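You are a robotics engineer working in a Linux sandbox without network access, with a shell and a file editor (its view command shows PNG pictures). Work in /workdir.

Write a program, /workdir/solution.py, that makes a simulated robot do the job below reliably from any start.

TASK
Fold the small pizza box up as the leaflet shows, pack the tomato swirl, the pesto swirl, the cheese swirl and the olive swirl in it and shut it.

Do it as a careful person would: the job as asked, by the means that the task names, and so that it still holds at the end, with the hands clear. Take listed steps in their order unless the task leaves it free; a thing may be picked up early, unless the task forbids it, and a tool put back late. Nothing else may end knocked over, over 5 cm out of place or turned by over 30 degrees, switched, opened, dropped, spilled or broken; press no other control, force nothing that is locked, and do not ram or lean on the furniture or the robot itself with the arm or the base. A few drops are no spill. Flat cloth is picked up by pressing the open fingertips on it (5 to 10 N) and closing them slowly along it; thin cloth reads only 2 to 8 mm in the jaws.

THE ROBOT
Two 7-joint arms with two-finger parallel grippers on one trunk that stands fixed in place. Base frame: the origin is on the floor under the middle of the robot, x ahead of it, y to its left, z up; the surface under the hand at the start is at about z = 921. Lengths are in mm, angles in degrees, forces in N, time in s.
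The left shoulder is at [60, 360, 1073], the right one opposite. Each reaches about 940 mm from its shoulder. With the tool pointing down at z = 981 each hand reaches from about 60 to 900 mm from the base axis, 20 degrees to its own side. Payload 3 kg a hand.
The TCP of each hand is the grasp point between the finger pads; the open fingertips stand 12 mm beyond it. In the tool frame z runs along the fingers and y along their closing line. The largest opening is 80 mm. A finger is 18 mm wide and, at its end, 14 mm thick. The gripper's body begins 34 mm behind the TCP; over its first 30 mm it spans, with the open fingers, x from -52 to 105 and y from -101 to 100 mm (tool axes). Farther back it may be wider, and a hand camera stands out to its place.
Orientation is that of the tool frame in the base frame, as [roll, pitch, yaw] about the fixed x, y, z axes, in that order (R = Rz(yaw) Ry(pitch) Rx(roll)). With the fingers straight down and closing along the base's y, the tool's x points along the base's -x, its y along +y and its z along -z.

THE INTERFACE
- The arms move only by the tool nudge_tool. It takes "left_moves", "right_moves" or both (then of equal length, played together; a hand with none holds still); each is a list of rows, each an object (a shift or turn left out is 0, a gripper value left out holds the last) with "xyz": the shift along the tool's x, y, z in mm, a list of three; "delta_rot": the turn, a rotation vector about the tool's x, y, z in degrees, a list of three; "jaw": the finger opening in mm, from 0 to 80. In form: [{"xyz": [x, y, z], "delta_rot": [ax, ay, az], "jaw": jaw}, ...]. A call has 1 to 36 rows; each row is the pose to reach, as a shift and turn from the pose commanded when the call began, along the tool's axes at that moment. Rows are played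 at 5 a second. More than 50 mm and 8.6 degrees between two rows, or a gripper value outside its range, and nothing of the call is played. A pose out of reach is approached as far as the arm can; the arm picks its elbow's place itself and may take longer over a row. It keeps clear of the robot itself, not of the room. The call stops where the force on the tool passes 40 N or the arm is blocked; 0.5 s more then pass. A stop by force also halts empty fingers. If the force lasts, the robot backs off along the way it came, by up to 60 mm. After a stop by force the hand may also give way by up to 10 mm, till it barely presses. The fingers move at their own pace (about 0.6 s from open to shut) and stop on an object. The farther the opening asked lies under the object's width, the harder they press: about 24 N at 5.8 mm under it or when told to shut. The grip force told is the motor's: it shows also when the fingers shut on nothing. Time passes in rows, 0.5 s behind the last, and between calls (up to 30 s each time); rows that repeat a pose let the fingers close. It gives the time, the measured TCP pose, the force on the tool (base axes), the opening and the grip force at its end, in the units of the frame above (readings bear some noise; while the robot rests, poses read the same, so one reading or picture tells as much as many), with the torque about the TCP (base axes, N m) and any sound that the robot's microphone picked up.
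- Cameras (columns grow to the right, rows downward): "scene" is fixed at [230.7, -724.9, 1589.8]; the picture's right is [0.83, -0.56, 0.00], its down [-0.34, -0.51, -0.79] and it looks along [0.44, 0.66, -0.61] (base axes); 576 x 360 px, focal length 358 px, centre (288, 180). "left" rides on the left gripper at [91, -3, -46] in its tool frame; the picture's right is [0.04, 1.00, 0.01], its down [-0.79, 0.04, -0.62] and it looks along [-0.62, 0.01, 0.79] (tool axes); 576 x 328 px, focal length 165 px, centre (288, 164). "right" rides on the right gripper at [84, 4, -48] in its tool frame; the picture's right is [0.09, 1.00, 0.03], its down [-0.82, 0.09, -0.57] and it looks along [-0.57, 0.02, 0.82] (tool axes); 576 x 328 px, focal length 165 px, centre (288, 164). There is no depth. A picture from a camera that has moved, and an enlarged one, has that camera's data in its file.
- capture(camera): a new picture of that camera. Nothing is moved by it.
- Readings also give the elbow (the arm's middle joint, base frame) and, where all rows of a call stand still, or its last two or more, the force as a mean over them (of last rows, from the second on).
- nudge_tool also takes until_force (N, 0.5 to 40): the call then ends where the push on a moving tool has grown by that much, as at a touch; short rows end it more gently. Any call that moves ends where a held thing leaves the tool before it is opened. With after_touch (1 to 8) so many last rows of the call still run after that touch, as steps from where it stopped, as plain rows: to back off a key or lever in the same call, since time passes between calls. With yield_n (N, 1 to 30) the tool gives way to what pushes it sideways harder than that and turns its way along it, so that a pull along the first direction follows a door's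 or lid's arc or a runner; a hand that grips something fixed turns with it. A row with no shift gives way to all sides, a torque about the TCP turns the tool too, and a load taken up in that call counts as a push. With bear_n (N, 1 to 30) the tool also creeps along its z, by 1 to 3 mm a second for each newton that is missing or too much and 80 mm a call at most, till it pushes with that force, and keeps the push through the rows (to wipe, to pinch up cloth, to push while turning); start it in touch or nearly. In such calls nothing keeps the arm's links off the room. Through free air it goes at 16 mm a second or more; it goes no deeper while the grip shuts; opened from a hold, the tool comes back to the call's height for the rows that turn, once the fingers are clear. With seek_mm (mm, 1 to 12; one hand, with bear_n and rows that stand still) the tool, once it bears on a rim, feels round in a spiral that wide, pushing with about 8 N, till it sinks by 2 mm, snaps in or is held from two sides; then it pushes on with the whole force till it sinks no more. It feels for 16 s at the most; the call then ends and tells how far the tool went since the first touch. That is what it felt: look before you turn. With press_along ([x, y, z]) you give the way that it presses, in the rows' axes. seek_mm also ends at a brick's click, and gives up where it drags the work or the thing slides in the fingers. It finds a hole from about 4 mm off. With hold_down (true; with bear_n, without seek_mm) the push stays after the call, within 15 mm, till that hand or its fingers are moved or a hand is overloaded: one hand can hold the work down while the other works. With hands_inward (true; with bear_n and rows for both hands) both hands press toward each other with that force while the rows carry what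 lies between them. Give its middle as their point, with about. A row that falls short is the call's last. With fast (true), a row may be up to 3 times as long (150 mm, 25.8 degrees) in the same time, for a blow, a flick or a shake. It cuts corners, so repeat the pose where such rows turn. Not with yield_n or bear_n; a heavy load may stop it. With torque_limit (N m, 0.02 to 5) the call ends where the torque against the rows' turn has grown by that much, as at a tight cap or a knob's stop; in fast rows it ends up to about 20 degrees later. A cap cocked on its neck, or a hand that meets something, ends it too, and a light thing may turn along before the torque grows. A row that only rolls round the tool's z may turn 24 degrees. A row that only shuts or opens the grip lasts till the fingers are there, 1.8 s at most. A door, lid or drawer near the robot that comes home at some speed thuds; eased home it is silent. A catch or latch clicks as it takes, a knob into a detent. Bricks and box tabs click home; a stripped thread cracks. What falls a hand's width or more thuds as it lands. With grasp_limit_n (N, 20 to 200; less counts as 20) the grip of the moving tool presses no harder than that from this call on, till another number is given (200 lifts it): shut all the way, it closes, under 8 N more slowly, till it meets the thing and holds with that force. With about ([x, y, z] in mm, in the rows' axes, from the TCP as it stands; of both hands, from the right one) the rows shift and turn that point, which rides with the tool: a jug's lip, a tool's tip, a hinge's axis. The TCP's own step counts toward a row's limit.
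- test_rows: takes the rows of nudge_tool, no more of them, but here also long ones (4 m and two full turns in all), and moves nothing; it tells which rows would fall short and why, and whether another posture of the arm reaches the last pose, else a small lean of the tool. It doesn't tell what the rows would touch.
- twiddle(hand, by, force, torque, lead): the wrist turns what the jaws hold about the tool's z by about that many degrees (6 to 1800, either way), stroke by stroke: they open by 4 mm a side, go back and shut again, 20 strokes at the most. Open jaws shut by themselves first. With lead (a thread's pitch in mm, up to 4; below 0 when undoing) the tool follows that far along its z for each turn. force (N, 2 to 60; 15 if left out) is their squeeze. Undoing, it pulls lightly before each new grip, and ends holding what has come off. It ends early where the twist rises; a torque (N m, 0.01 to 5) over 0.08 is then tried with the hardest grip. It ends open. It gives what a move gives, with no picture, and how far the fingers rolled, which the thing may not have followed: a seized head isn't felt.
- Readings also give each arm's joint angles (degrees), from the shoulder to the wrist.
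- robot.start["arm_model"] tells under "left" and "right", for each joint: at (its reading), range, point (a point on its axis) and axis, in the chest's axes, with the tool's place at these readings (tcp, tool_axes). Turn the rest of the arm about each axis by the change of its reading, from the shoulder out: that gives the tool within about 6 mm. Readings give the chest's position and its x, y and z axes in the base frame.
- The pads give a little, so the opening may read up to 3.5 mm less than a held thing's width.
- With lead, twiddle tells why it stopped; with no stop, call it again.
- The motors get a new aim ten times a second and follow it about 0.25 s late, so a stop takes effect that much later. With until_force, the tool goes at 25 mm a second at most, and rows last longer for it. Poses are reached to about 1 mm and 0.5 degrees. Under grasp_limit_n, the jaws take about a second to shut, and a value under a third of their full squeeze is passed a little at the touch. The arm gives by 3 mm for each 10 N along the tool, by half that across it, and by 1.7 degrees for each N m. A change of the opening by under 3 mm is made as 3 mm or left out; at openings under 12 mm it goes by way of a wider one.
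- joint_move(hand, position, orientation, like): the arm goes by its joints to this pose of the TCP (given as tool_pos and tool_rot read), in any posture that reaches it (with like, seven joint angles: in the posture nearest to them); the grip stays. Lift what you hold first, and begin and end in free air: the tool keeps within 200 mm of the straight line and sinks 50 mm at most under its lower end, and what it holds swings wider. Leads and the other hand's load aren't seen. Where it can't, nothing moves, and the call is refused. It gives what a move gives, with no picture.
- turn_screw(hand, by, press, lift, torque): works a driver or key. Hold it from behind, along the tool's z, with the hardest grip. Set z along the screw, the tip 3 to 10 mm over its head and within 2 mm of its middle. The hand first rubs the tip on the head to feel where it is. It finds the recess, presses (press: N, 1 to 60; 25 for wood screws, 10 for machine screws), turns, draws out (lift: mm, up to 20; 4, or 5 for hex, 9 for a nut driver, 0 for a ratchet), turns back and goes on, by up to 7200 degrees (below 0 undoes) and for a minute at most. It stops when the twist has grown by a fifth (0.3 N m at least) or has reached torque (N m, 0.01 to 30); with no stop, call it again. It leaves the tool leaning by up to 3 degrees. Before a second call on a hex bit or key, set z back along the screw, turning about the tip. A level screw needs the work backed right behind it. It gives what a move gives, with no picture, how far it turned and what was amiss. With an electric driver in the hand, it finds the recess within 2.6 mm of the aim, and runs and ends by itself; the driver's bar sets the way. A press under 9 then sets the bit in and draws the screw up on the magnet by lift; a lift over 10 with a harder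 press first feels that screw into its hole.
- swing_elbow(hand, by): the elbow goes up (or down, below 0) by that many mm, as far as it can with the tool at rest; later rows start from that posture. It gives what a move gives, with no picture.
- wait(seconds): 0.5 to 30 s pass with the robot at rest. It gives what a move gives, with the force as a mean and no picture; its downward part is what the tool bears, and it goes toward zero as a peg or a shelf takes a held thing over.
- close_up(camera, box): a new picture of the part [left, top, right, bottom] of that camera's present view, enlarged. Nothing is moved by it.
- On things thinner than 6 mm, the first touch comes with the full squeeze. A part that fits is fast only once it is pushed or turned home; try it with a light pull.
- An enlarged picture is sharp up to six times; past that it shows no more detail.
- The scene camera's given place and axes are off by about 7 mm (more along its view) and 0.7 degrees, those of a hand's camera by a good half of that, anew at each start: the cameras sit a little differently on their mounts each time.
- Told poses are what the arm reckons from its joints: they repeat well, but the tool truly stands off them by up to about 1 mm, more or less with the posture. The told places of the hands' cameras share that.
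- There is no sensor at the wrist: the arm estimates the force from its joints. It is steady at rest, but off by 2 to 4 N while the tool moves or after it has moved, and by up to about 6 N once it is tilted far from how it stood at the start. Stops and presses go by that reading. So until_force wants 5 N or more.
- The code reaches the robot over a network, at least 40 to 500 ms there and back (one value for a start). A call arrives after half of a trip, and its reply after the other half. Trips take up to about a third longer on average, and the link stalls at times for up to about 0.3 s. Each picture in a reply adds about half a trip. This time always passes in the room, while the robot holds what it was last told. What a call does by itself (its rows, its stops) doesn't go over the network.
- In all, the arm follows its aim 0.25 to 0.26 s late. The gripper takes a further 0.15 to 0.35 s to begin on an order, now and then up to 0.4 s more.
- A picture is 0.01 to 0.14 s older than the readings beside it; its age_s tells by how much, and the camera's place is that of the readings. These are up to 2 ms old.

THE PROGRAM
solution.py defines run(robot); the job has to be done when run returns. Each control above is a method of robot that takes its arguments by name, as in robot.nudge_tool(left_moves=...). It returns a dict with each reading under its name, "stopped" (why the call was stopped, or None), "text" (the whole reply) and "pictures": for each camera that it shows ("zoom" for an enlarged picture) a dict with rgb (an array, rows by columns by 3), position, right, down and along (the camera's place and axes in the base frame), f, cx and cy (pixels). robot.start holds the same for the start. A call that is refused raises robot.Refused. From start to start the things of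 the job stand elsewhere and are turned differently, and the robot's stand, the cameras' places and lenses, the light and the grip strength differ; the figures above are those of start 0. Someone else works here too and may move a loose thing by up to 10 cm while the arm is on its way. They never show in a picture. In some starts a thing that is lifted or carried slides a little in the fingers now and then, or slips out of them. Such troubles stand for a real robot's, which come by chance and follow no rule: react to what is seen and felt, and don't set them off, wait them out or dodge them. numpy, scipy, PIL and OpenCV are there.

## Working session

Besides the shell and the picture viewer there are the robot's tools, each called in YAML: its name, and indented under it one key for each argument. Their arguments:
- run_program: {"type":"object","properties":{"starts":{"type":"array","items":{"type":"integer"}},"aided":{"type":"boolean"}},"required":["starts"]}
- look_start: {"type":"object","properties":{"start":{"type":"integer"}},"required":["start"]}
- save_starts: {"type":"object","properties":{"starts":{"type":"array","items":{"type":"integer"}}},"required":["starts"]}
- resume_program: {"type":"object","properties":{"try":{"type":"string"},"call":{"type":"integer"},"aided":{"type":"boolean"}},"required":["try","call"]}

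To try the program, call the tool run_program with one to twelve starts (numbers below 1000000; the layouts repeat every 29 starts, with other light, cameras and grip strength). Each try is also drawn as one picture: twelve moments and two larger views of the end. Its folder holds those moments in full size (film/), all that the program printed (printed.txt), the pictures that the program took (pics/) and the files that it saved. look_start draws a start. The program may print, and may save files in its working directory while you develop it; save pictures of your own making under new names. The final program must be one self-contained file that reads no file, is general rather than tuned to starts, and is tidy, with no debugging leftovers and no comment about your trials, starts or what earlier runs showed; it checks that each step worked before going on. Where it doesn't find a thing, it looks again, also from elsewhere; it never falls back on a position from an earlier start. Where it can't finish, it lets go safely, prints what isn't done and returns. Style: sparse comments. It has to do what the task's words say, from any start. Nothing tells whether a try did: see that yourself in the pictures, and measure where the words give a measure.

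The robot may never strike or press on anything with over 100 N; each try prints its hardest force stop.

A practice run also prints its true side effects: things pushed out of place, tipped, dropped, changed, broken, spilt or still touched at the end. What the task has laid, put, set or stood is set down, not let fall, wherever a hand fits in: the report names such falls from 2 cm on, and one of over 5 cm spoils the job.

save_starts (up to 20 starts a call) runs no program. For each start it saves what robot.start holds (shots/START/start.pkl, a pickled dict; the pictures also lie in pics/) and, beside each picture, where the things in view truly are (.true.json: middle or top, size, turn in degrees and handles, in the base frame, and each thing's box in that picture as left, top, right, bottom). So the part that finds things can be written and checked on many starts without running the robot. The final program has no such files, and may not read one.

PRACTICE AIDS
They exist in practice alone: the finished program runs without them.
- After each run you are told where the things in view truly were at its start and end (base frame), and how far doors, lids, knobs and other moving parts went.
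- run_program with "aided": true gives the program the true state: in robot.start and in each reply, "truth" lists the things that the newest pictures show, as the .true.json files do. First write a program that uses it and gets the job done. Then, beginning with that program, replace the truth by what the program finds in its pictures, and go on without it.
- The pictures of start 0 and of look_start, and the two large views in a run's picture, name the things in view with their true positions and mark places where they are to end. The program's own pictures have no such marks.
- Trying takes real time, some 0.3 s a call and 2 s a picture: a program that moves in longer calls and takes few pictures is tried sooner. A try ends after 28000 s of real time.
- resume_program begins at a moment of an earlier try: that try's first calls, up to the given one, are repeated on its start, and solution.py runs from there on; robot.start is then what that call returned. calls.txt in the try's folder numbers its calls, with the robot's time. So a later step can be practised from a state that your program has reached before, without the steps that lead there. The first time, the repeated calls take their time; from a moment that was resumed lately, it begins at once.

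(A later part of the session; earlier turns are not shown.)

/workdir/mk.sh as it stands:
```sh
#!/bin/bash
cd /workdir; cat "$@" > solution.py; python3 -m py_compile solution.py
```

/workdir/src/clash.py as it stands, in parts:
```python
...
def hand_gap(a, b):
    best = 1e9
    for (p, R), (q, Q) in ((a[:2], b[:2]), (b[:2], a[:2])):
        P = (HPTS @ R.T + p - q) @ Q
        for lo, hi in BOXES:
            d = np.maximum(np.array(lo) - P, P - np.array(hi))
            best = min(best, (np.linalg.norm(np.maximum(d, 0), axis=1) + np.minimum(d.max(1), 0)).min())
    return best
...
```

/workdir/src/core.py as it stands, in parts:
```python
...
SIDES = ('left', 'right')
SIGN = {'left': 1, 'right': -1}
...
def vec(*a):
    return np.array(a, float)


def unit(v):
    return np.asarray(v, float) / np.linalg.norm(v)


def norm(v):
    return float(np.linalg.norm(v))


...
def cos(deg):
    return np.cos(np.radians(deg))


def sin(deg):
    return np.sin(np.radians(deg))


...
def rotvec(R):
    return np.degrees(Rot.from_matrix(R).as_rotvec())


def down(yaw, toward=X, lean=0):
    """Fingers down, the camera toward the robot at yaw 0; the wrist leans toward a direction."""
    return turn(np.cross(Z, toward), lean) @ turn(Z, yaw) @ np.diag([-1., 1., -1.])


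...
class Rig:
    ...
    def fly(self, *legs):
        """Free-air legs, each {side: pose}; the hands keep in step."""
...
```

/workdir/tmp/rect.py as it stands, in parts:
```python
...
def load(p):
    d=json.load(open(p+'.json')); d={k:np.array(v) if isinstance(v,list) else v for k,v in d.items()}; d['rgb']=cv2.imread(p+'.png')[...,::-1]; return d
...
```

View /workdir/start0/pics/000_scene.png

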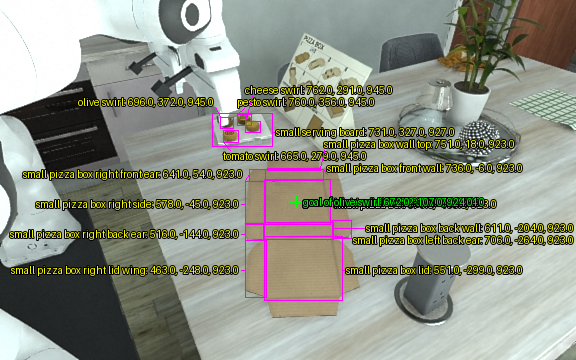

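```bash
cd /workdir && ls runs/003_start7 runs/003_start7/pics && cat tmp/rect.py tmp/maps.py tmp/mont.py && python3 - <<'E'
import json
t=json.load(open('shots/7/pics/000_scene.true.json'))
for x in (t if isinstance(t,list) else t['things']): print(x)
E
```

```text
runs/003_start7:
calls.txt
film
film.png
pics
printed.txt
solution.py

runs/003_start7/pics:
000_left.json
000_left.png
000_right.json
000_right.png
000_scene.json
000_scene.png
001_zoom.json
001_zoom.png
002_zoom.json
002_zoom.png
003_zoom.json
003_zoom.png
004_zoom.json
004_zoom.png
005_zoom.json
005_zoom.png
006_zoom.json
006_zoom.png
007_zoom.json
007_zoom.png
008_zoom.json
008_zoom.png
009_zoom.json
009_zoom.png
010_zoom.json
010_zoom.png
011_zoom.json
011_zoom.png
import json,numpy as np,cv2
def load(p):
    d=json.load(open(p+'.json')); d={k:np.array(v) if isinstance(v,list) else v for k,v in d.items()}; d['rgb']=cv2.imread(p+'.png')[...,::-1]; return d
def proj(c,P):
    q=P-c['position']; z=q@c['along']
    return np.stack([c['cx']+c['f']*(q@c['right'])/z,c['cy']+c['f']*(q@c['down'])/z],-1)
if __name__=='__main__':
    a=np.radians(73); ex=np.array([np.cos(a),np.sin(a),0]); ey=np.array([-np.sin(a),np.cos(a),0])
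    k=3
    X,Y=np.meshgrid(np.arange(-170,170,1/k),np.arange(-220,400,1/k),indexing='ij')
    P=np.array([677,-73,929.])+X[...,None]*ex+Y[...,None]*ey
    out=np.zeros(X.shape+(3,),np.uint8)
    for n in [8,9,10,11]:
        c=load(f'runs/003_start7/pics/{n:03d}_zoom'); uv=proj(c,P).astype(np.float32)-0.5
        im=cv2.remap(c['rgb'],uv[...,0],uv[...,1],cv2.INTER_CUBIC); ok=(uv[...,0]>2)&(uv[...,0]<573)&(uv[...,1]>2)&(uv[...,1]<357)
        out[ok]=im[ok]
    out=out[...,::-1].copy()
    for x in range(-150,151,50): cv2.line(out,(0,(x+170)*k),(15,(x+170)*k),(255,0,0),1); cv2.putText(out,str(x),(16,(x+170)*k),0,.5,(255,0,0))
    for y in range(-200,400,50): cv2.line(out,((y+220)*k,0),((y+220)*k,15),(255,0,0),1); cv2.putText(out,str(y),((y+220)*k,28),0,.5,(255,0,0))
    cv2.imwrite('tmp/a.png',out)
import json,pickle,numpy as np,cv2,sys
sys.path.insert(0,'tmp')
from rect import proj
ims=[]
for s in range(29):
    T={}
    for c in ['scene','left','right']:
        for t in json.load(open(f'shots/{s}/pics/000_{c}.true.json'))['things']: T[t['name']]=t
    b=T['small pizza box']; z=b['foot_top_z'][0]
    d=pickle.load(open(f'shots/{s}/start.pkl','rb'))
    k=4
    X,Y=np.meshgrid(np.arange(1150,100,-k),np.arange(600,-850,-k),indexing='ij')
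    P=np.stack([X,Y,np.full(X.shape,z)],-1).astype(float)
    out=np.zeros(X.shape+(3,),np.uint8)
    for n in ['scene','right']:
        c=d['pictures'][n]; uv=proj(c,P).astype(np.float32)-.5
        h,w=c['rgb'].shape[:2]
        im=cv2.remap(c['rgb'],uv[...,0],uv[...,1],cv2.INTER_LINEAR); ok=(uv[...,0]>0)&(uv[...,0]<w-1)&(uv[...,1]>0)&(uv[...,1]<(h-1 if n=='scene' else h-1))&((P-c['position'])@c['along']>0)
        out[ok]=im[ok]
    out=out[...,::-1].copy()
    for x in range(200,1200,200): cv2.line(out,(0,(1150-x)//k),(400,(1150-x)//k),(255,0,0),1)
    for y in range(-800,600,200): cv2.line(out,((600-y)//k,0),((600-y)//k,400),(255,0,0) if y else (0,0,255),1)
    cv2.putText(out,str(s),(5,25),0,.8,(0,0,255),2)
    ims.append(out)
ims.append(np.zeros_like(ims[0]))
cv2.imwrite('tmp/a.png',np.vstack([np.hstack(ims[i:i+5]) for i in range(0,30,5)]))
import sys,cv2,numpy as np
def mont(files,out,cols=3,scale=1.0):
    ims=[cv2.imread(f) for f in files]
    h=max(i.shape[0] for i in ims); w=max(i.shape[1] for i in ims)
    o=[]
    for f,i in zip(files,ims):
        c=np.zeros((h,w,3),np.uint8); c[:i.shape[0],:i.shape[1]]=i
        cv2.putText(c,f.split('/')[-1][:-4],(4,16),0,0.5,(0,0,255),1)
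        o.append(c)
    while len(o)%cols: o.append(np.zeros_like(o[0]))
    m=np.vstack([np.hstack(o[i:i+cols]) for i in range(0,len(o),cols)])
    if scale!=1: m=cv2.resize(m,None,fx=scale,fy=scale,interpolation=cv2.INTER_AREA if scale<1 else cv2.INTER_CUBIC)
    cv2.imwrite(out,m)
if __name__=='__main__':
    mont(sys.argv[4:],sys.argv[1],int(sys.argv[2]),float(sys.argv[3]))
{'name': 'small pizza box', 'centre': [677.0, -73.0, 928.0], 'size': [173.0, 183.0, 3.0], 'yaw': 73.0, 'tilt': 0, 'foot_top_z': [926.0, 929.0], 'box': [301, 90, 404, 184]}
{'name': 'tomato swirl', 'centre': [681.0, 392.0, 949.0], 'size': [55.0, 55.0, 23.0], 'yaw': -135.0, 'tilt': 0, 'foot_top_z': [938.0, 960.0], 'box': [166, 246, 194, 273]}
{'name': 'small pizza box inside', 'top': [675.0, -72.0, 929.0], 'size': [146.0, 146.0], 'yaw': 73.0}
{'name': 'pesto swirl', 'centre': [599.0, 409.0, 949.0], 'size': [55.0, 55.0, 23.0], 'yaw': 52.0, 'tilt': 0, 'foot_top_z': [938.0, 960.0], 'box': [182, 283, 210, 311]}
{'name': 'cheese swirl', 'centre': [607.0, 316.0, 949.0], 'size': [55.0, 55.0, 23.0], 'yaw': -156.0, 'tilt': 0, 'foot_top_z': [938.0, 960.0], 'box': [218, 251, 245, 278]}
{'name': 'olive swirl', 'centre': [675.0, 306.0, 949.0], 'size': [55.0, 55.0, 23.0], 'yaw': 124.0, 'tilt': 0, 'foot_top_z': [938.0, 960.0], 'box': [202, 223, 229, 250]}
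{'name': 'small pizza box back wall', 'centre': [565.0, -38.0, 928.0], 'moves': 'turns', 'axis': [0.3, 0.96, 0.0], 'pivot': [589.0, -46.0, 928.0], 'now': -0.0, 'shut_open': [90.0, 0.0], 'box': [332, 157, 414, 205]}
{'name': 'small pizza box left back ear', 'centre': [532.0, -145.0, 928.0], 'handles': [[514.0, -129.0, 928.0]], 'moves': 'turns', 'axis': [0.3, 0.96, 0.0], 'pivot': [559.0, -154.0, 928.0], 'now': 0.0, 'shut_open': [90.0, 0.0], 'box': [404, 149, 431, 178]}
{'name': 'small pizza box lid', 'centre': [458.0, -5.0, 928.0], 'moves': 'turns', 'axis': [0.3, 0.96, 0.0], 'pivot': [540.0, -30.0, 928.0], 'now': 0.0, 'shut_open': [90.0, 0.0], 'box': [344, 178, 448, 280]}
{'name': 'small pizza box left lid wing', 'centre': [424.0, -101.0, 928.0], 'handles': [[409.0, -112.0, 928.0]], 'moves': 'turns', 'axis': [-0.96, 0.3, 0.0], 'pivot': [433.0, -83.0, 928.0], 'now': 0.0, 'shut_open': [90.0, 0.0], 'box': [414, 180, 461, 247]}
{'name': 'small pizza box left side', 'centre': [643.0, -180.0, 928.0], 'moves': 'turns', 'axis': [-0.96, 0.3, 0.0], 'pivot': [651.0, -155.0, 928.0], 'now': 0.0, 'shut_open': [90.0, 0.0], 'box': [371, 84, 424, 156]}
{'name': 'small pizza box right back ear', 'centre': [598.0, 69.0, 928.0], 'handles': [[576.0, 71.0, 928.0]], 'moves': 'turns', 'axis': [0.3, 0.96, 0.0], 'pivot': [626.0, 61.0, 928.0], 'now': 0.0, 'shut_open': [90.0, 0.0], 'box': [311, 183, 341, 213]}
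{'name': 'small serving board', 'centre': [654.0, 341.0, 932.0], 'size': [160.0, 201.0, 11.0], 'yaw': 2.0, 'tilt': 0, 'foot_top_z': [926.0, 938.0], 'box': [148, 198, 270, 315]}
{'name': 'small pizza box right lid wing', 'centre': [485.0, 94.0, 928.0], 'handles': [[478.0, 111.0, 928.0]], 'moves': 'turns', 'axis': [0.96, -0.3, 0.0], 'pivot': [482.0, 74.0, 928.0], 'now': 0.0, 'shut_open': [90.0, 0.0], 'box': [335, 207, 375, 277]}
{'name': 'small pizza box right side', 'centre': [710.0, 35.0, 928.0], 'moves': 'turns', 'axis': [0.96, -0.3, 0.0], 'pivot': [702.0, 10.0, 928.0], 'now': 0.0, 'shut_open': [90.0, 0.0], 'box': [281, 115, 332, 191]}
{'name': 'small pizza box lid flap', 'centre': [355.0, 27.0, 928.0], 'handles': [[342.0, 31.0, 928.0]], 'moves': 'turns', 'axis': [0.3, 0.96, 0.0], 'pivot': [375.0, 21.0, 928.0], 'now': 0.0, 'shut_open': [90.0, 0.0], 'box': [379, 252, 451, 296]}
```

```bash
cd /workdir && python3 tmp/mont.py tmp/a.png 3 1 runs/003_start7/pics/00[1-7]_zoom.png runs/003_start7/pics/000_left.png runs/003_start7/pics/000_right.png && ls runs/004_start6/pics && cat runs/025_start26/printed.txt | tail -20
```

```text
000_left.json
000_left.png
000_right.json
000_right.png
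000_scene.json
000_scene.png
002_zoom.json
002_zoom.png
003_zoom.json
003_zoom.png
006_zoom.json
006_zoom.png
007_zoom.json
007_zoom.png
009_zoom.json
009_zoom.png
010_zoom.json
010_zoom.png
left_tool_rot: [-174.8, 0.0, -179.9]
left_force: [1.6, 1.3, -0.9]
left_moment: [0.03, 0.33, -0.03]
left_opening: 0.0
left_gripper_force: 23.6
left_joint angles: [21.7, 58.6, 9.9, 27.1, -3.8, 92.3, 26.6]
left_elbow: [345.0, 232.2, 1168.1]
left hand out of reach, approached as far as the arm can: row 13 (row 13: the arm is stretched; short by 42.0 mm and 1.0 degrees)
right_tool_pos: [657.2, -368.2, 1075.2]
right_tool_rot: [174.3, -0.2, -179.9]
right_force: [-0.6, 0.1, -0.3]
right_moment: [-0.04, 0.01, -0.17]
right_opening: 0.0
right_gripper_force: 21.1
right_joint angles: [0.6, 8.6, -3.2, 106.9, 6.8, 65.1, -5.5]
right_elbow: [189.1, -363.1, 1372.9]
left joints allow a turn about the tool's z of: [240.0, -90.0]
right joints allow a turn about the tool's z of: [120.0, -200.0]
chest position: [-0.3, 0.1, 1073.1]
chest axes: [[1.0, -0.0001, 0.0002], [0.0001, 1.0, -0.0002], [-0.0002, 0.0002, 1.0]]
```

View /workdir/tmp/a.png

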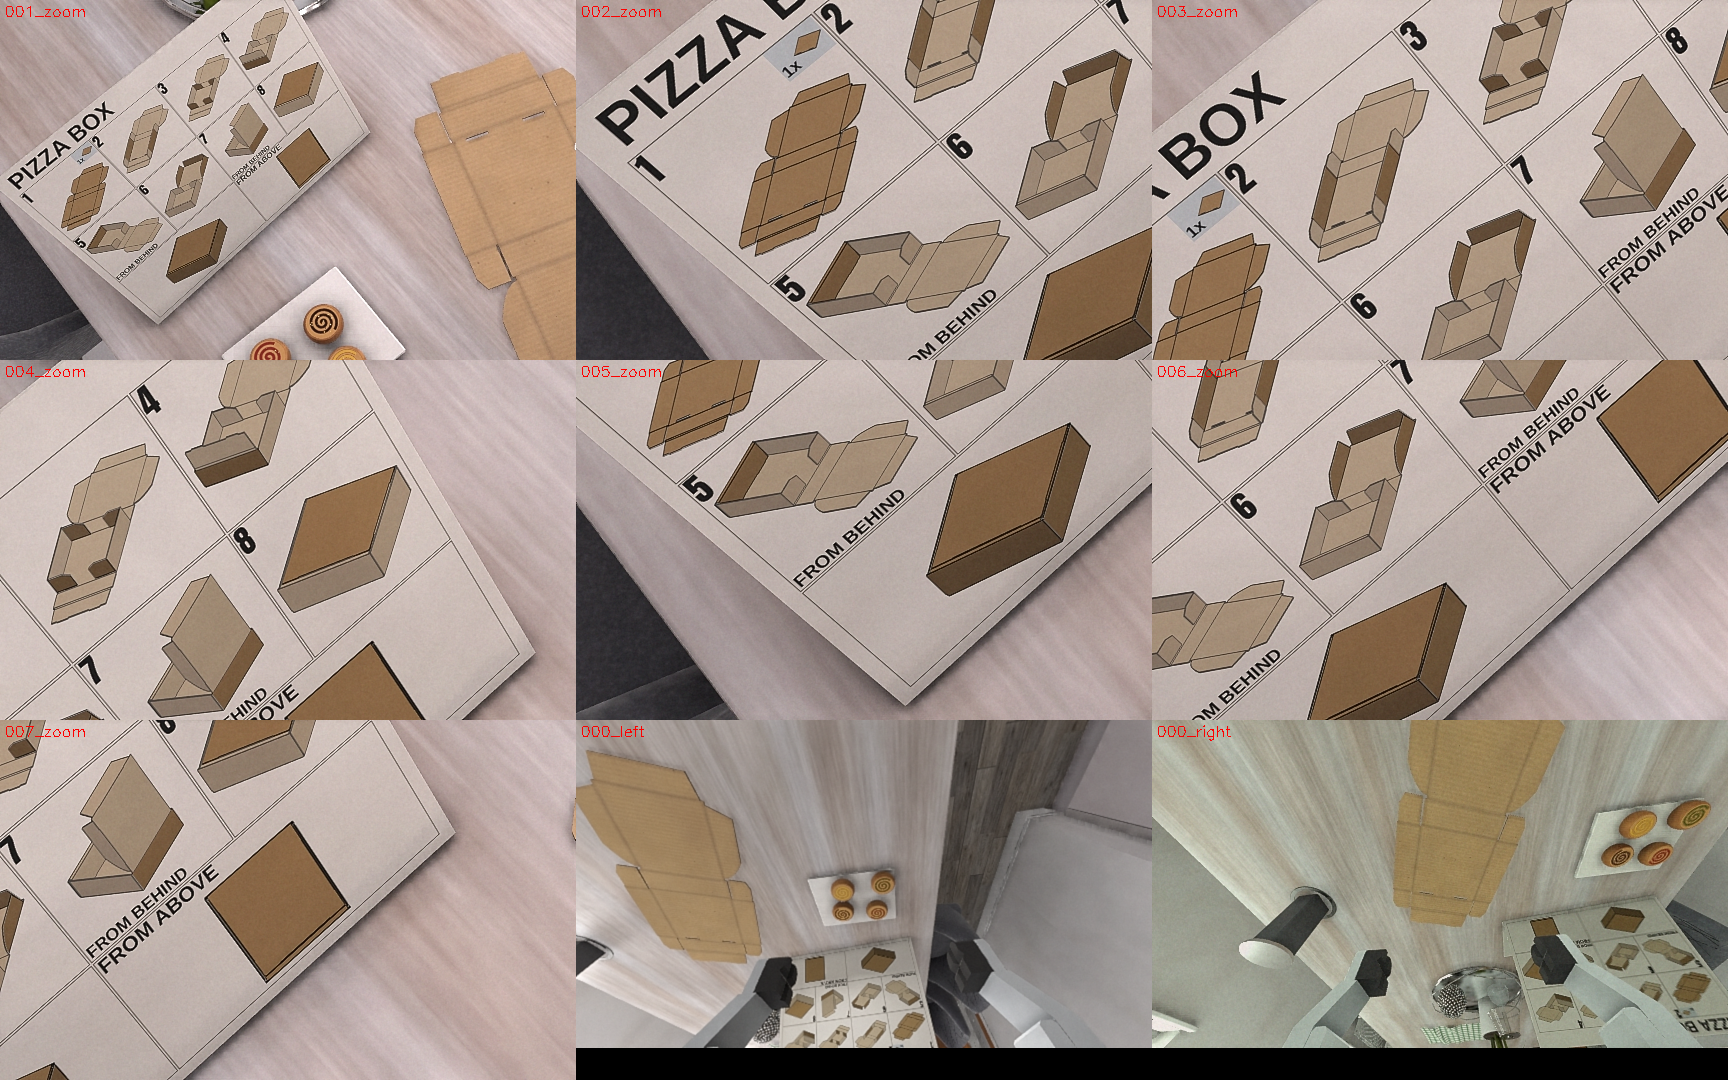

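```bash
cd /workdir && python3 - <<'E'
import pickle,numpy as np
d=pickle.load(open('shots/26/start.pkl','rb'))
np.set_printoptions(precision=3,suppress=True)
print(d.keys())
print(d['arm_model']['left'])
print(d['left_joint angles'], d['left_elbow'], d['left_tool_pos'], d['chest position'])
E
grep -h -i "short\|clear" runs/024*/printed.txt runs/023*/printed.txt | head -5; cat runs/014_start26/calls.txt | cut -c1-150 | head -14
```

```text
dict_keys(['stopped', 'text', 'time_s', 'left_tool_pos', 'left_tool_rot', 'left_force', 'left_moment', 'left_opening', 'left_gripper_force', 'left_joint angles', 'left_elbow', 'right_tool_pos', 'right_tool_rot', 'right_force', 'right_moment', 'right_opening', 'right_gripper_force', 'right_joint angles', 'right_elbow', 'chest position', 'chest axes', 'pictures', 'arm_model'])
{'at': [0.6, -10.42, 3.24, 116.38, 0.53, 74.04, 3.48], 'range': [[-164.0, 164.0], [-99.0, 99.0], [-164.0, 164.0], [6.0, 174.0], [-164.0, 164.0], [-33.0, 179.0], [-209.0, 119.0]], 'point': [[60.0, 360.0, 0.0], [60.0, 360.0, 0.0], [2.9, 360.6, 310.8], [83.8, 355.1, 325.7], [474.9, 329.5, 299.3], [474.9, 329.5, 299.3], [562.7, 324.0, 192.3]], 'axis': [[0.0, 0.0, -1.0], [0.0105, 0.9999, 0.0], [0.1808, -0.0019, -0.9835], [0.066, 0.9978, 0.0102], [-0.9595, 0.0607, 0.2752], [0.0635, 0.998, 0.0013], [0.0002, -0.0013, 1.0]], 'slides': [False, False, False, False, False, False, False], 'tcp': [562.7, 324.2, 92.3], 'tool_axes': [[-1.0, 0.0028, 0.0002], [0.0028, 1.0, 0.0013], [-0.0002, 0.0013, -1.0]]}
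[0.6, -10.4, 3.2, 116.4, 0.5, 74.0, 3.5] [84.0, 355.0, 1399.0] [562.7, 324.1, 1165.1] [-0.1, 0.0, 1073.1]
    raise Failed('the %s hand fell short of its pose' % s + self.last['text'])
<run_path>.Failed: the left hand fell short of its posetime_s: 81.6
left hand out of reach, approached as far as the arm can: row 21 (row 21: the arm would meet the other arm; short by 14.0 mm and 0.0 degrees)
    raise Failed('the %s hand fell short of its pose' % s + self.last['text'])
<run_path>.Failed: the left hand fell short of its posetime_s: 68.0
1 0.1 s capture
2 3.4 s nudge_tool
3 5.5 s nudge_tool
4 8.5 s nudge_tool
5 9.9 s nudge_tool
6 10.1 s capture
7 13.6 s nudge_tool
8 15.4 s nudge_tool
9 17.2 s nudge_tool
10 18.5 s nudge_tool
11 18.6 s capture
12 22.5 s nudge_tool
13 24.4 s nudge_tool
14 26.2 s nudge_tool
```

```bash
cd /workdir && cat > src/e14.py <<'E'

import pickle
def rows(g,s,way):
    p,R=g.cmd[s]
    return [dict(xyz=(R.T@(q-p)).tolist(),delta_rot=rotvec(R.T@Q).tolist()) for q,Q in way]
def run(robot):
    g=Rig(robot); rng=np.random.default_rng(0)
    z=1020
    g.fly({'left':(vec(450,300,1100),down(0)),'right':(vec(450,-300,1100),down(0))})
    out=[]
    for i in range(260):
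        c=vec(rng.uniform(380,600),rng.uniform(-220,60),z); phi=rng.uniform(-100,100)
        d=vec(sin(phi),cos(phi),0)
        R={s:down(rng.uniform(-100,100),vec(cos(a),sin(a),0),rng.uniform(0,25)) for s,a in zip(SIDES,rng.uniform(0,360,2))}
        W={s:[(c+Y*SIGN[s]*230,R[s])]+[(c+d*SIGN[s]*r*1.0+Y*SIGN[s]*e,R[s]) for r,e in [(90,x) for x in np.linspace(150,0,16)]+[(x,0) for x in np.linspace(85,40,10)]] for s in SIDES}
        try:
            r=robot.test_rows(**{s+'_moves':rows(g,s,W[s]) for s in SIDES})
        except robot.Refused as e:
            print('refused',e); continue
        out.append((W,r['text']))
        if i<4: print(r.keys(),r['text'][:700])
    pickle.dump(out,open('probe.pkl','wb'))
E
./mk.sh src/core.py src/e14.py
```

```text
(no output)
```

run_program:
  starts: [26]
  aided: true

```text
start 26: the program ran to its end; ended at 37 s after 261 calls; force stops 0; side effects: none; picture: runs/026_start26/film.png
truly, at the start (base frame, mm): small pizza box middle [706.0, -223.0, 919.0], turned 60.0 degrees; tomato swirl middle [759.0, 195.0, 940.0], turned -152.0 degrees; small pizza box inside top [704.0, -223.0, 920.0], turned 60.0 degrees; pesto swirl middle [742.0, 267.0, 940.0], turned -112.0 degrees; cheese swirl middle [852.0, 218.0, 940.0], turned -30.0 degrees; olive swirl middle [851.0, 287.0, 940.0], turned -65.0 degrees; small pizza box left lid wing middle [453.0, -197.0, 919.0], turned to 0.0 degrees (shut 90.0, open 0.0); small pizza box left back ear middle [549.0, -263.0, 919.0], turned to 0.0 degrees (shut 90.0, open 0.0); small pizza box lid middle [506.0, -110.0, 919.0], turned to 0.0 degrees (shut 90.0, open 0.0); small pizza box back wall middle [604.0, -165.0, 919.0], turned to -0.0 degrees (shut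 90.0, open 0.0); small pizza box lid flap middle [413.0, -57.0, 919.0], turned to 0.0 degrees (shut 90.0, open 0.0); small pizza box right lid wing middle [554.0, -20.0, 919.0], turned to 0.0 degrees (shut 90.0, open 0.0); small pizza box left side middle [650.0, -321.0, 919.0], turned to 0.0 degrees (shut 90.0, open 0.0); small serving board middle [785.0, 254.0, 923.0], turned -82.0 degrees; small pizza box right back ear middle [660.0, -68.0, 919.0], turned to 0.0 degrees (shut 90.0, open 0.0); small pizza box right side middle [761.0, -126.0, 919.0], turned to 0.0 degrees (shut 90.0, open 0.0)
truly, at the end (base frame, mm): small pizza box middle [706.0, -223.0, 919.0], turned 60.0 degrees; tomato swirl middle [759.0, 195.0, 940.0], turned -152.0 degrees; small pizza box inside top [704.0, -223.0, 920.0], turned 60.0 degrees; pesto swirl middle [742.0, 267.0, 940.0], turned -112.0 degrees; cheese swirl middle [852.0, 218.0, 940.0], turned -30.0 degrees; olive swirl middle [851.0, 287.0, 940.0], turned -65.0 degrees; small pizza box left lid wing middle [453.0, -197.0, 919.0], turned to 0.0 degrees (shut 90.0, open 0.0); small pizza box left back ear middle [549.0, -263.0, 919.0], turned to 0.0 degrees (shut 90.0, open 0.0); small pizza box lid middle [506.0, -110.0, 919.0], turned to 0.0 degrees (shut 90.0, open 0.0); small pizza box left side middle [650.0, -321.0, 919.0], turned to 0.0 degrees (shut 90.0, open 0.0); small pizza box back wall middle [604.0, -165.0, 919.0], turned to -0.0 degrees (shut 90.0, open 0.0); small pizza box lid flap middle [413.0, -57.0, 919.0], turned to 0.0 degrees (shut 90.0, open 0.0); small pizza box right lid wing middle [554.0, -20.0, 919.0], turned to 0.0 degrees (shut 90.0, open 0.0); small pizza box left front ear middle [752.0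, -379.0, 919.0], turned to -0.0 degrees (shut 90.0, open 0.0); small pizza box right back ear middle [660.0, -68.0, 919.0], turned to 0.0 degrees (shut 90.0, open 0.0); small serving board middle [785.0, 254.0, 923.0], turned -82.0 degrees
truly, parts that move: small pizza box left lid wing turns from 90 (shut) to 0 (open) degrees: 0 at the start, 0 to 0 on the way, 0 at the end; small pizza box left back ear turns from 90 (shut) to 0 (open) degrees: 0 at the start, 0 to 0 on the way, 0 at the end; small pizza box lid turns from 90 (shut) to 0 (open) degrees: 0 at the start, 0 to 0 on the way, 0 at the end; small pizza box back wall turns from 90 (shut) to 0 (open) degrees: -0 at the start, -0 to -0 on the way, -0 at the end; small pizza box lid flap turns from 90 (shut) to 0 (open) degrees: 0 at the start, 0 to 0 on the way, 0 at the end; small pizza box right lid wing turns from 90 (shut) to 0 (open) degrees: 0 at the start, 0 to 0 on the way, 0 at the end; small pizza box left side turns from 90 (shut) to 0 (open) degrees: 0 at the start, 0 to 0 on the way, 0 at the end; small pizza box right back ear turns from 90 (shut) to 0 (open) degrees: 0 at the start, 0 to 0 on the way, 0 at the end
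dict_keys(['stopped', 'text', 'every row is in reach', 'truth', 'pictures']) every row is in reach
dict_keys(['stopped', 'text', 'every row is in reach', 'truth', 'pictures']) every row is in reach
dict_keys(['stopped', 'text', 'every row is in reach', 'truth', 'pictures']) every row is in reach
dict_keys(['stopped', 'text', 'every row is in reach', 'truth', 'pictures']) every row is in reach
```

```bash
cd /workdir && ls runs/026_start26 runs/026_start26/* | head -20; python3 - <<'E'
import pickle,glob,collections,re
f=glob.glob('runs/026_start26/**/probe.pkl',recursive=True)[0]
o=pickle.load(open(f,'rb'))
c=collections.Counter(re.sub(r'[\d.]+','#',t)[:200] for _,t in o)
for k,v in c.most_common(8): print(v,repr(k))
print([t for _,t in o if 'every row' not in t][:2])
E
```

```text
runs/026_start26/calls.txt
runs/026_start26/film.png
runs/026_start26/printed.txt
runs/026_start26/probe.pkl
runs/026_start26/solution.py

runs/026_start26:
calls.txt
film
film.png
pics
printed.txt
probe.pkl
solution.py

runs/026_start26/film:
00_0s.png
01_5s.png
02_5s.png
03_10s.png
182 'every row is in reach'
28 'left hand would fall short: row # (row #: the arm would meet the other arm; short by # mm and # degrees; another posture of the arm reaches the last pose)'
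16 'left hand would fall short: row #, # (row #: the arm would meet the other arm; short by # mm and # degrees; another posture of the arm reaches the last pose)'
10 'right hand would fall short: row # (row #: the arm would meet the other arm; short by # mm and # degrees; another posture of the arm reaches the last pose)'
5 'left hand would fall short: row #, #, # (row #: the arm would meet the other arm; short by # mm and # degrees; another posture of the arm reaches the last pose)\nright hand would fall short: row #, # ('
2 'left hand would fall short: row # (row #: the arm would meet the other arm; short by # mm and # degrees; no clear posture reaches the last pose from here; it does with the tool turned by [-#, -#, -#] '
2 'left hand would fall short: row #, #, #, #, #, #, #, #, #, #, #, #, #, #, # (row #: the arm is stretched; short by # mm and # degrees; no clear posture reaches the last pose from here; it does with th'
1 'left hand would fall short: row # (row #: the arm would meet the other arm; short by # mm and # degrees; another posture of the arm reaches the last pose)\nright hand would fall short: row #, #, #, #, '
['left hand would fall short: row 17 (row 17: the arm would meet the other arm; short by 10.0 mm and 0.0 degrees; another posture of the arm reaches the last pose)\nright hand would fall short: row 14, 15, 16, 17, 18, 19, 20 (row 14: the arm is stretched; short by 11.0 mm and 0.0 degrees; another posture of the arm reaches the last pose)', 'right hand would fall short: row 22 (row 22: the arm would meet the other arm; short by 5.0 mm and 0.0 degrees; another posture of the arm reaches the last pose)']
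```

```bash
cd /workdir && cat > tmp/armfit.py <<'E'
import pickle,re,numpy as np,sys
exec(open('src/core.py').read()); exec(open('src/clash.py').read().split('_go =')[0])
o=pickle.load(open('runs/026_start26/probe.pkl','rb'))
def arm(s,p,R):
    S=vec(60,360*SIGN[s],1073); z=R[:,2]; top=p-207*z
    t=S-top; t=unit(t-z*(t@z)); w=top+88*t
    d=norm(w-S); e=unit(w-S); a=(326.6**2-392.8**2+d*d)/(2*d); up=unit(Z-e*e[2])
    return [S+e*a+up*np.sqrt(max(0,326.6**2-a*a)),w,top,p-110*z],d
def pts(a,b,n=8): return a+(b-a)*np.linspace(0,1,n)[:,None]
def dist(A,B): return np.linalg.norm(A[:,None]-B[None],axis=2).min()
res=[]
for W,t in o:
    if 'stretched' in t or ('short' in t and 'other arm' not in t): continue
    f=[int(x) for x in re.findall(r'\(row (\d+): the arm would meet',t)]
    f=min(f) if f else None
    D=[]
    for i in range(1,27):
        a,b=(arm(s,*W[s][i])[0] for s in SIDES)
        P=[[pts(x[0],x[1],14),pts(x[1],x[2],4),pts(x[2]+(x[2]-x[3])*.5,x[3])] for x in (a,b)]
        D.append([dist(P[0][i_],P[1][j]) for i_ in range(3) for j in range(3)]+[hand_gap(W['left'][i],W['right'][i])])
    D=np.array(D)
    res.append((f,D))
np.set_printoptions(precision=0,suppress=True,linewidth=200)
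for f,D in res:
    if f: print(f,D[f-2], D[f-2,:9].min().round())
ok=np.array([D[:(f-2 if f else 26)].min(0) for f,D in res])
print(np.sort(ok[:,:9].min(1))[:40]); print(np.sort(ok[:,9])[:40])
E
python3 tmp/armfit.py | tail -72
```

```text
22 [212. 211. 221. 125. 125. 144. 122. 122. 136. -20.] 122.0
17 [251. 259. 297. 172. 176. 213. 165. 166. 194.  20.] 165.0
13 [246. 247. 272. 160. 160. 187. 160. 160. 186. -19.] 160.0
27 [194. 134. 133. 182.  98.  98. 182.  97.  86. -23.] 86.0
12 [209. 214. 244. 125. 127. 163. 124. 127. 160.  19.] 124.0
27 [182. 174. 178. 109.  87.  90. 109.  88.  85. -28.] 85.0
18 [228. 263. 301. 152. 175. 221. 138. 175. 201. -16.] 138.0
24 [223. 143. 143. 247. 159. 159. 276. 201. 157. -19.] 143.0
10 [228. 242. 282. 152. 156. 200. 137. 153. 192.  73.] 137.0
27 [203. 202. 210. 134. 123. 128. 134. 120. 100. -22.] 100.0
15 [245. 247. 272. 165. 165. 184. 163. 163. 181.  -2.] 163.0
23 [205. 176. 173. 154.  96.  96. 147.  95.  95. -22.] 95.0
19 [183. 132. 129. 172.  91.  91. 171.  90.  77. -19.] 77.0
17 [220. 220. 245. 142. 142. 157. 142. 142. 154.   8.] 142.0
21 [177. 132. 127. 168.  90.  87. 170.  91.  79. -22.] 79.0
14 [246. 246. 265. 159. 159. 186. 156. 156. 184.  -1.] 156.0
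13 [231. 231. 246. 154. 152. 161. 154. 152. 153.  29.] 152.0
17 [202. 203. 234. 115. 116. 162. 114. 116. 158.   7.] 114.0
12 [239. 244. 273. 171. 171. 190. 165. 165. 175.  49.] 165.0
23 [265. 265. 284. 180. 180. 205. 175. 175. 165. -14.] 165.0
23 [257. 257. 267. 171. 171. 188. 167. 167. 155. -16.] 155.0
9 [222. 156. 143. 227. 156. 143. 264. 179. 168.   8.] 143.0
16 [255. 255. 268. 169. 169. 184. 167. 167. 184.  44.] 167.0
17 [185. 146. 146. 178. 106. 105. 169.  94.  88.   6.] 88.0
25 [201. 149. 150. 186. 105. 105. 186. 105. 103. -20.] 103.0
27 [187. 137. 130. 178.  99.  98. 180.  99.  81. -22.] 81.0
26 [261. 204. 197. 235. 158. 152. 233. 158. 126. -21.] 126.0
12 [253. 255. 280. 166. 167. 198. 166. 167. 195.  40.] 166.0
20 [219. 208. 208. 157. 124. 124. 152. 122. 120. -20.] 120.0
17 [219. 247. 303. 136. 175. 245. 124. 172. 214.  15.] 124.0
19 [180. 110. 107. 178.  95.  93. 175.  90.  85. -22.] 85.0
24 [174. 120. 112. 168.  88.  85. 171.  86.  84. -30.] 84.0
14 [240. 240. 247. 154. 154. 163. 150. 150. 162.   2.] 150.0
27 [166. 166. 181.  95.  86.  95.  94.  84.  83. -30.] 83.0
17 [225. 225. 235. 155. 145. 149. 155. 145. 142.   2.] 142.0
25 [258. 261. 261. 170. 174. 191. 170. 174. 153. -19.] 153.0
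10 [247. 263. 297. 167. 180. 219. 149. 173. 214.  16.] 149.0
26 [181. 166. 166. 136.  87.  87. 136.  87.  86. -23.] 86.0
15 [205. 168. 160. 143.  83.  81. 127.  83.  81. -22.] 81.0
16 [246. 232. 224. 198. 159. 153. 180. 149. 149. -14.] 149.0
15 [232. 242. 277. 158. 160. 189. 158. 159. 188.  30.] 158.0
13 [220. 256. 301. 139. 181. 238. 124. 180. 218.  -3.] 124.0
14 [257. 267. 297. 181. 186. 209. 178. 178. 202.  -3.] 178.0
15 [245. 258. 298. 164. 170. 213. 161. 170. 208.   1.] 161.0
22 [190. 126. 119. 175.  88.  88. 175.  88.  88. -25.] 88.0
20 [177. 131. 131. 167.  90.  88. 167.  90.  78. -11.] 78.0
14 [256. 261. 289. 174. 175. 202. 174. 176. 201.  15.] 174.0
17 [258. 177. 168. 267. 183. 171. 303. 222. 199.  28.] 168.0
24 [180. 104. 104. 170.  82.  82. 173.  86.  83. -29.] 82.0
23 [266. 253. 244. 190. 166. 161. 189. 166. 141. -20.] 141.0
25 [259. 175. 174. 261. 175. 174. 268. 190. 149. -11.] 149.0
15 [230. 160. 156. 230. 155. 149. 245. 160. 151. -21.] 149.0
12 [256. 257. 281. 168. 169. 203. 167. 169. 200.  19.] 167.0
17 [242. 249. 284. 163. 164. 197. 161. 164. 189.  -8.] 161.0
26 [189. 138. 138. 169.  87.  87. 169.  87.  87. -22.] 87.0
20 [255. 255. 267. 182. 178. 182. 182. 178. 168.  -4.] 168.0
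13 [233. 244. 286. 156. 158. 199. 154. 158. 194.  44.] 154.0
13 [248. 252. 280. 174. 174. 193. 172. 172. 188.  36.] 172.0
26 [191. 157. 157. 154.  86.  86. 154.  86.  85. -20.] 85.0
14 [244. 247. 277. 165. 165. 189. 166. 166. 186.  29.] 165.0
9 [286. 284. 282. 205. 198. 196. 205. 198. 190.  55.] 190.0
12 [255. 264. 301. 180. 182. 215. 162. 170. 209.  52.] 162.0
19 [270. 271. 282. 183. 183. 200. 183. 183. 183.   5.] 183.0
16 [210. 139. 135. 210. 134. 133. 228. 141. 140.   4.] 133.0
24 [181. 162. 160. 142.  86.  86. 140.  86.  84. -27.] 84.0
16 [246. 165. 166. 246. 163. 163. 260. 172. 171. -21.] 163.0
[ 3.  4.  6.  6.  7.  8.  8.  8.  9. 10. 10. 11. 15. 16. 17. 17. 18. 18. 19. 19. 21. 23. 26. 26. 28. 30. 34. 34. 35. 36. 36. 37. 38. 38. 42. 43. 44. 44. 44. 44.]
[-46. -45. -43. -43. -43. -43. -43. -43. -42. -42. -41. -41. -41. -41. -41. -41. -41. -40. -39. -39. -39. -39. -38. -38. -38. -38. -37. -37. -37. -37. -37. -37. -37. -36. -36. -36. -36. -35. -35.
 -35.]
```

```bash
cd /workdir && grep -E "tool_pos|tool_rot|elbow|joint angles|out of reach" runs/024*/printed.txt; cat src/e12.py | tail -12; python3 - <<'E'
import pickle,re,numpy as np
exec(open('src/core.py').read())
o=pickle.load(open('runs/026_start26/probe.pkl','rb'))
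n=0
for W,t in o:
    if 'other arm' in t and n<12:
        n+=1; print(W['left'][-1][0].round(),W['right'][-1][0].round(),re.sub('; (another|no clear).*','',t).replace('\n',' | ')[:260])
E
```

```text
left_tool_pos: [504.9, -100.7, 1029.7]
left_tool_rot: [179.8, 12.3, 171.0]
left_joint angles: [28.3, 14.4, 20.5, 109.6, -17.2, 48.6, 49.4]
left_elbow: [180.9, 262.0, 1360.1]
left hand out of reach, approached as far as the arm can: row 21 (row 21: the arm would meet the other arm; short by 14.0 mm and 0.0 degrees)
right_tool_pos: [718.5, -147.9, 1031.0]
right_tool_rot: [-179.7, -10.2, -8.9]
right_joint angles: [-17.6, 28.9, 43.3, 95.5, -29.3, 56.6, -135.6]
right_elbow: [272.9, -368.2, 1321.0]
        L=lambda a:min(lean,a+10)
        f.travel({s:corner(length+10,10,10),OTHER[s]:b.pose(hp,down(hyaw,-out,12),0)}); f.hold(OTHER[s],9)
        g.go({s:[corner(length+6,-1.5,10),corner(length-pre,-1.5,10),corner(length-pre,-1.5,10)]},mm=2.5)
        r0,z0=where(); print('%s lean %d z0 %.1f r %.1f F %.0f:'%(name,lean,z0,r0,g.force(s)@b.R@out))
        arc=lambda a,r,l:corner(r*cos(a),z0+r*sin(a),l)
        g.go({s:[arc(a,length-pre,L(a)) for a in range(2,top+1,2)]}); print(' up',ang())
        robot.wait(seconds=4); print(' held',ang())
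        g.go({s:[arc(a,length-pre,L(a)) for a in np.linspace(top,6,4)]+[arc(6,length+6,10)]},mm=5); print(' rest',ang())
        g.go({s:[corner(length+6,-.5,2),corner(length-4,-.5,2)]},mm=3); print(' in',np.array(where()),g.force(s)@b.R@out,ang())
        g.go({s:[arc(a,np.interp(a,[10,30],[length-4,length-8]),np.interp(a,[10,50],[2,-10])) for a in range(4,53,4)]}); print(' 52',np.array(where()),g.force(s)@b.R@out,ang())
        g.go({s:[arc(20,length+20,-10)]},mm=10)
        f.let_go(*SIDES); f.locate(); b=f.box
[ 544.   46. 1020.] [ 624.   56. 1020.] left hand would fall short: row 17 (row 17: the arm would meet the other arm; short by 10.0 mm and 0.0 degrees | right hand would fall short: row 14, 15, 16, 17, 18, 19, 20 (row 14: the arm is stretched; short by 11.0 mm and 0.0 degrees
[ 355.   18. 1020.] [ 434.   13. 1020.] right hand would fall short: row 22 (row 22: the arm would meet the other arm; short by 5.0 mm and 0.0 degrees
[ 537. -146. 1020.] [ 614. -167. 1020.] left hand would fall short: row 17 (row 17: the arm would meet the other arm; short by 8.0 mm and 0.0 degrees
[ 429.   34. 1020.] [ 509.   36. 1020.] left hand would fall short: row 13, 14 (row 13: the arm would meet the other arm; short by 9.0 mm and 0.0 degrees
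[ 520.   76. 1020.] [ 455.   31. 1020.] left hand would fall short: row 27 (row 27: the arm would meet the other arm; short by 3.0 mm and 0.0 degrees
[ 483.  -66. 1020.] [ 556.  -96. 1020.] left hand would fall short: row 12 (row 12: the arm would meet the other arm; short by 12.0 mm and 0.0 degrees
[ 418.   26. 1020.] [ 484.  -20. 1020.] right hand would fall short: row 27 (row 27: the arm would meet the other arm; short by 4.0 mm and 0.0 degrees
[ 506.   31. 1020.] [ 582.    6. 1020.] left hand would fall short: row 18 (row 18: the arm would meet the other arm; short by 5.0 mm and 0.0 degrees
[ 625.  -54. 1020.] [ 563. -104. 1020.] right hand would fall short: row 24 (row 24: the arm would meet the other arm; short by 4.0 mm and 0.0 degrees
[ 497. -111. 1020.] [ 569. -145. 1020.] left hand would fall short: row 10, 11 (row 10: the arm would meet the other arm; short by 5.0 mm and 0.0 degrees
[ 558.  -16. 1020.] [ 564.  -96. 1020.] right hand would fall short: row 27 (row 27: the arm would meet the other arm; short by 5.0 mm and 0.0 degrees
[ 533.   30. 1020.] [ 613.   31. 1020.] left hand would fall short: row 15, 16, 17 (row 15: the arm would meet the other arm; short by 5.0 mm and 0.0 degrees | right hand would fall short: row 16, 17 (row 16: the arm would meet the other arm; short by 10.0 mm and 0.0 degrees
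```

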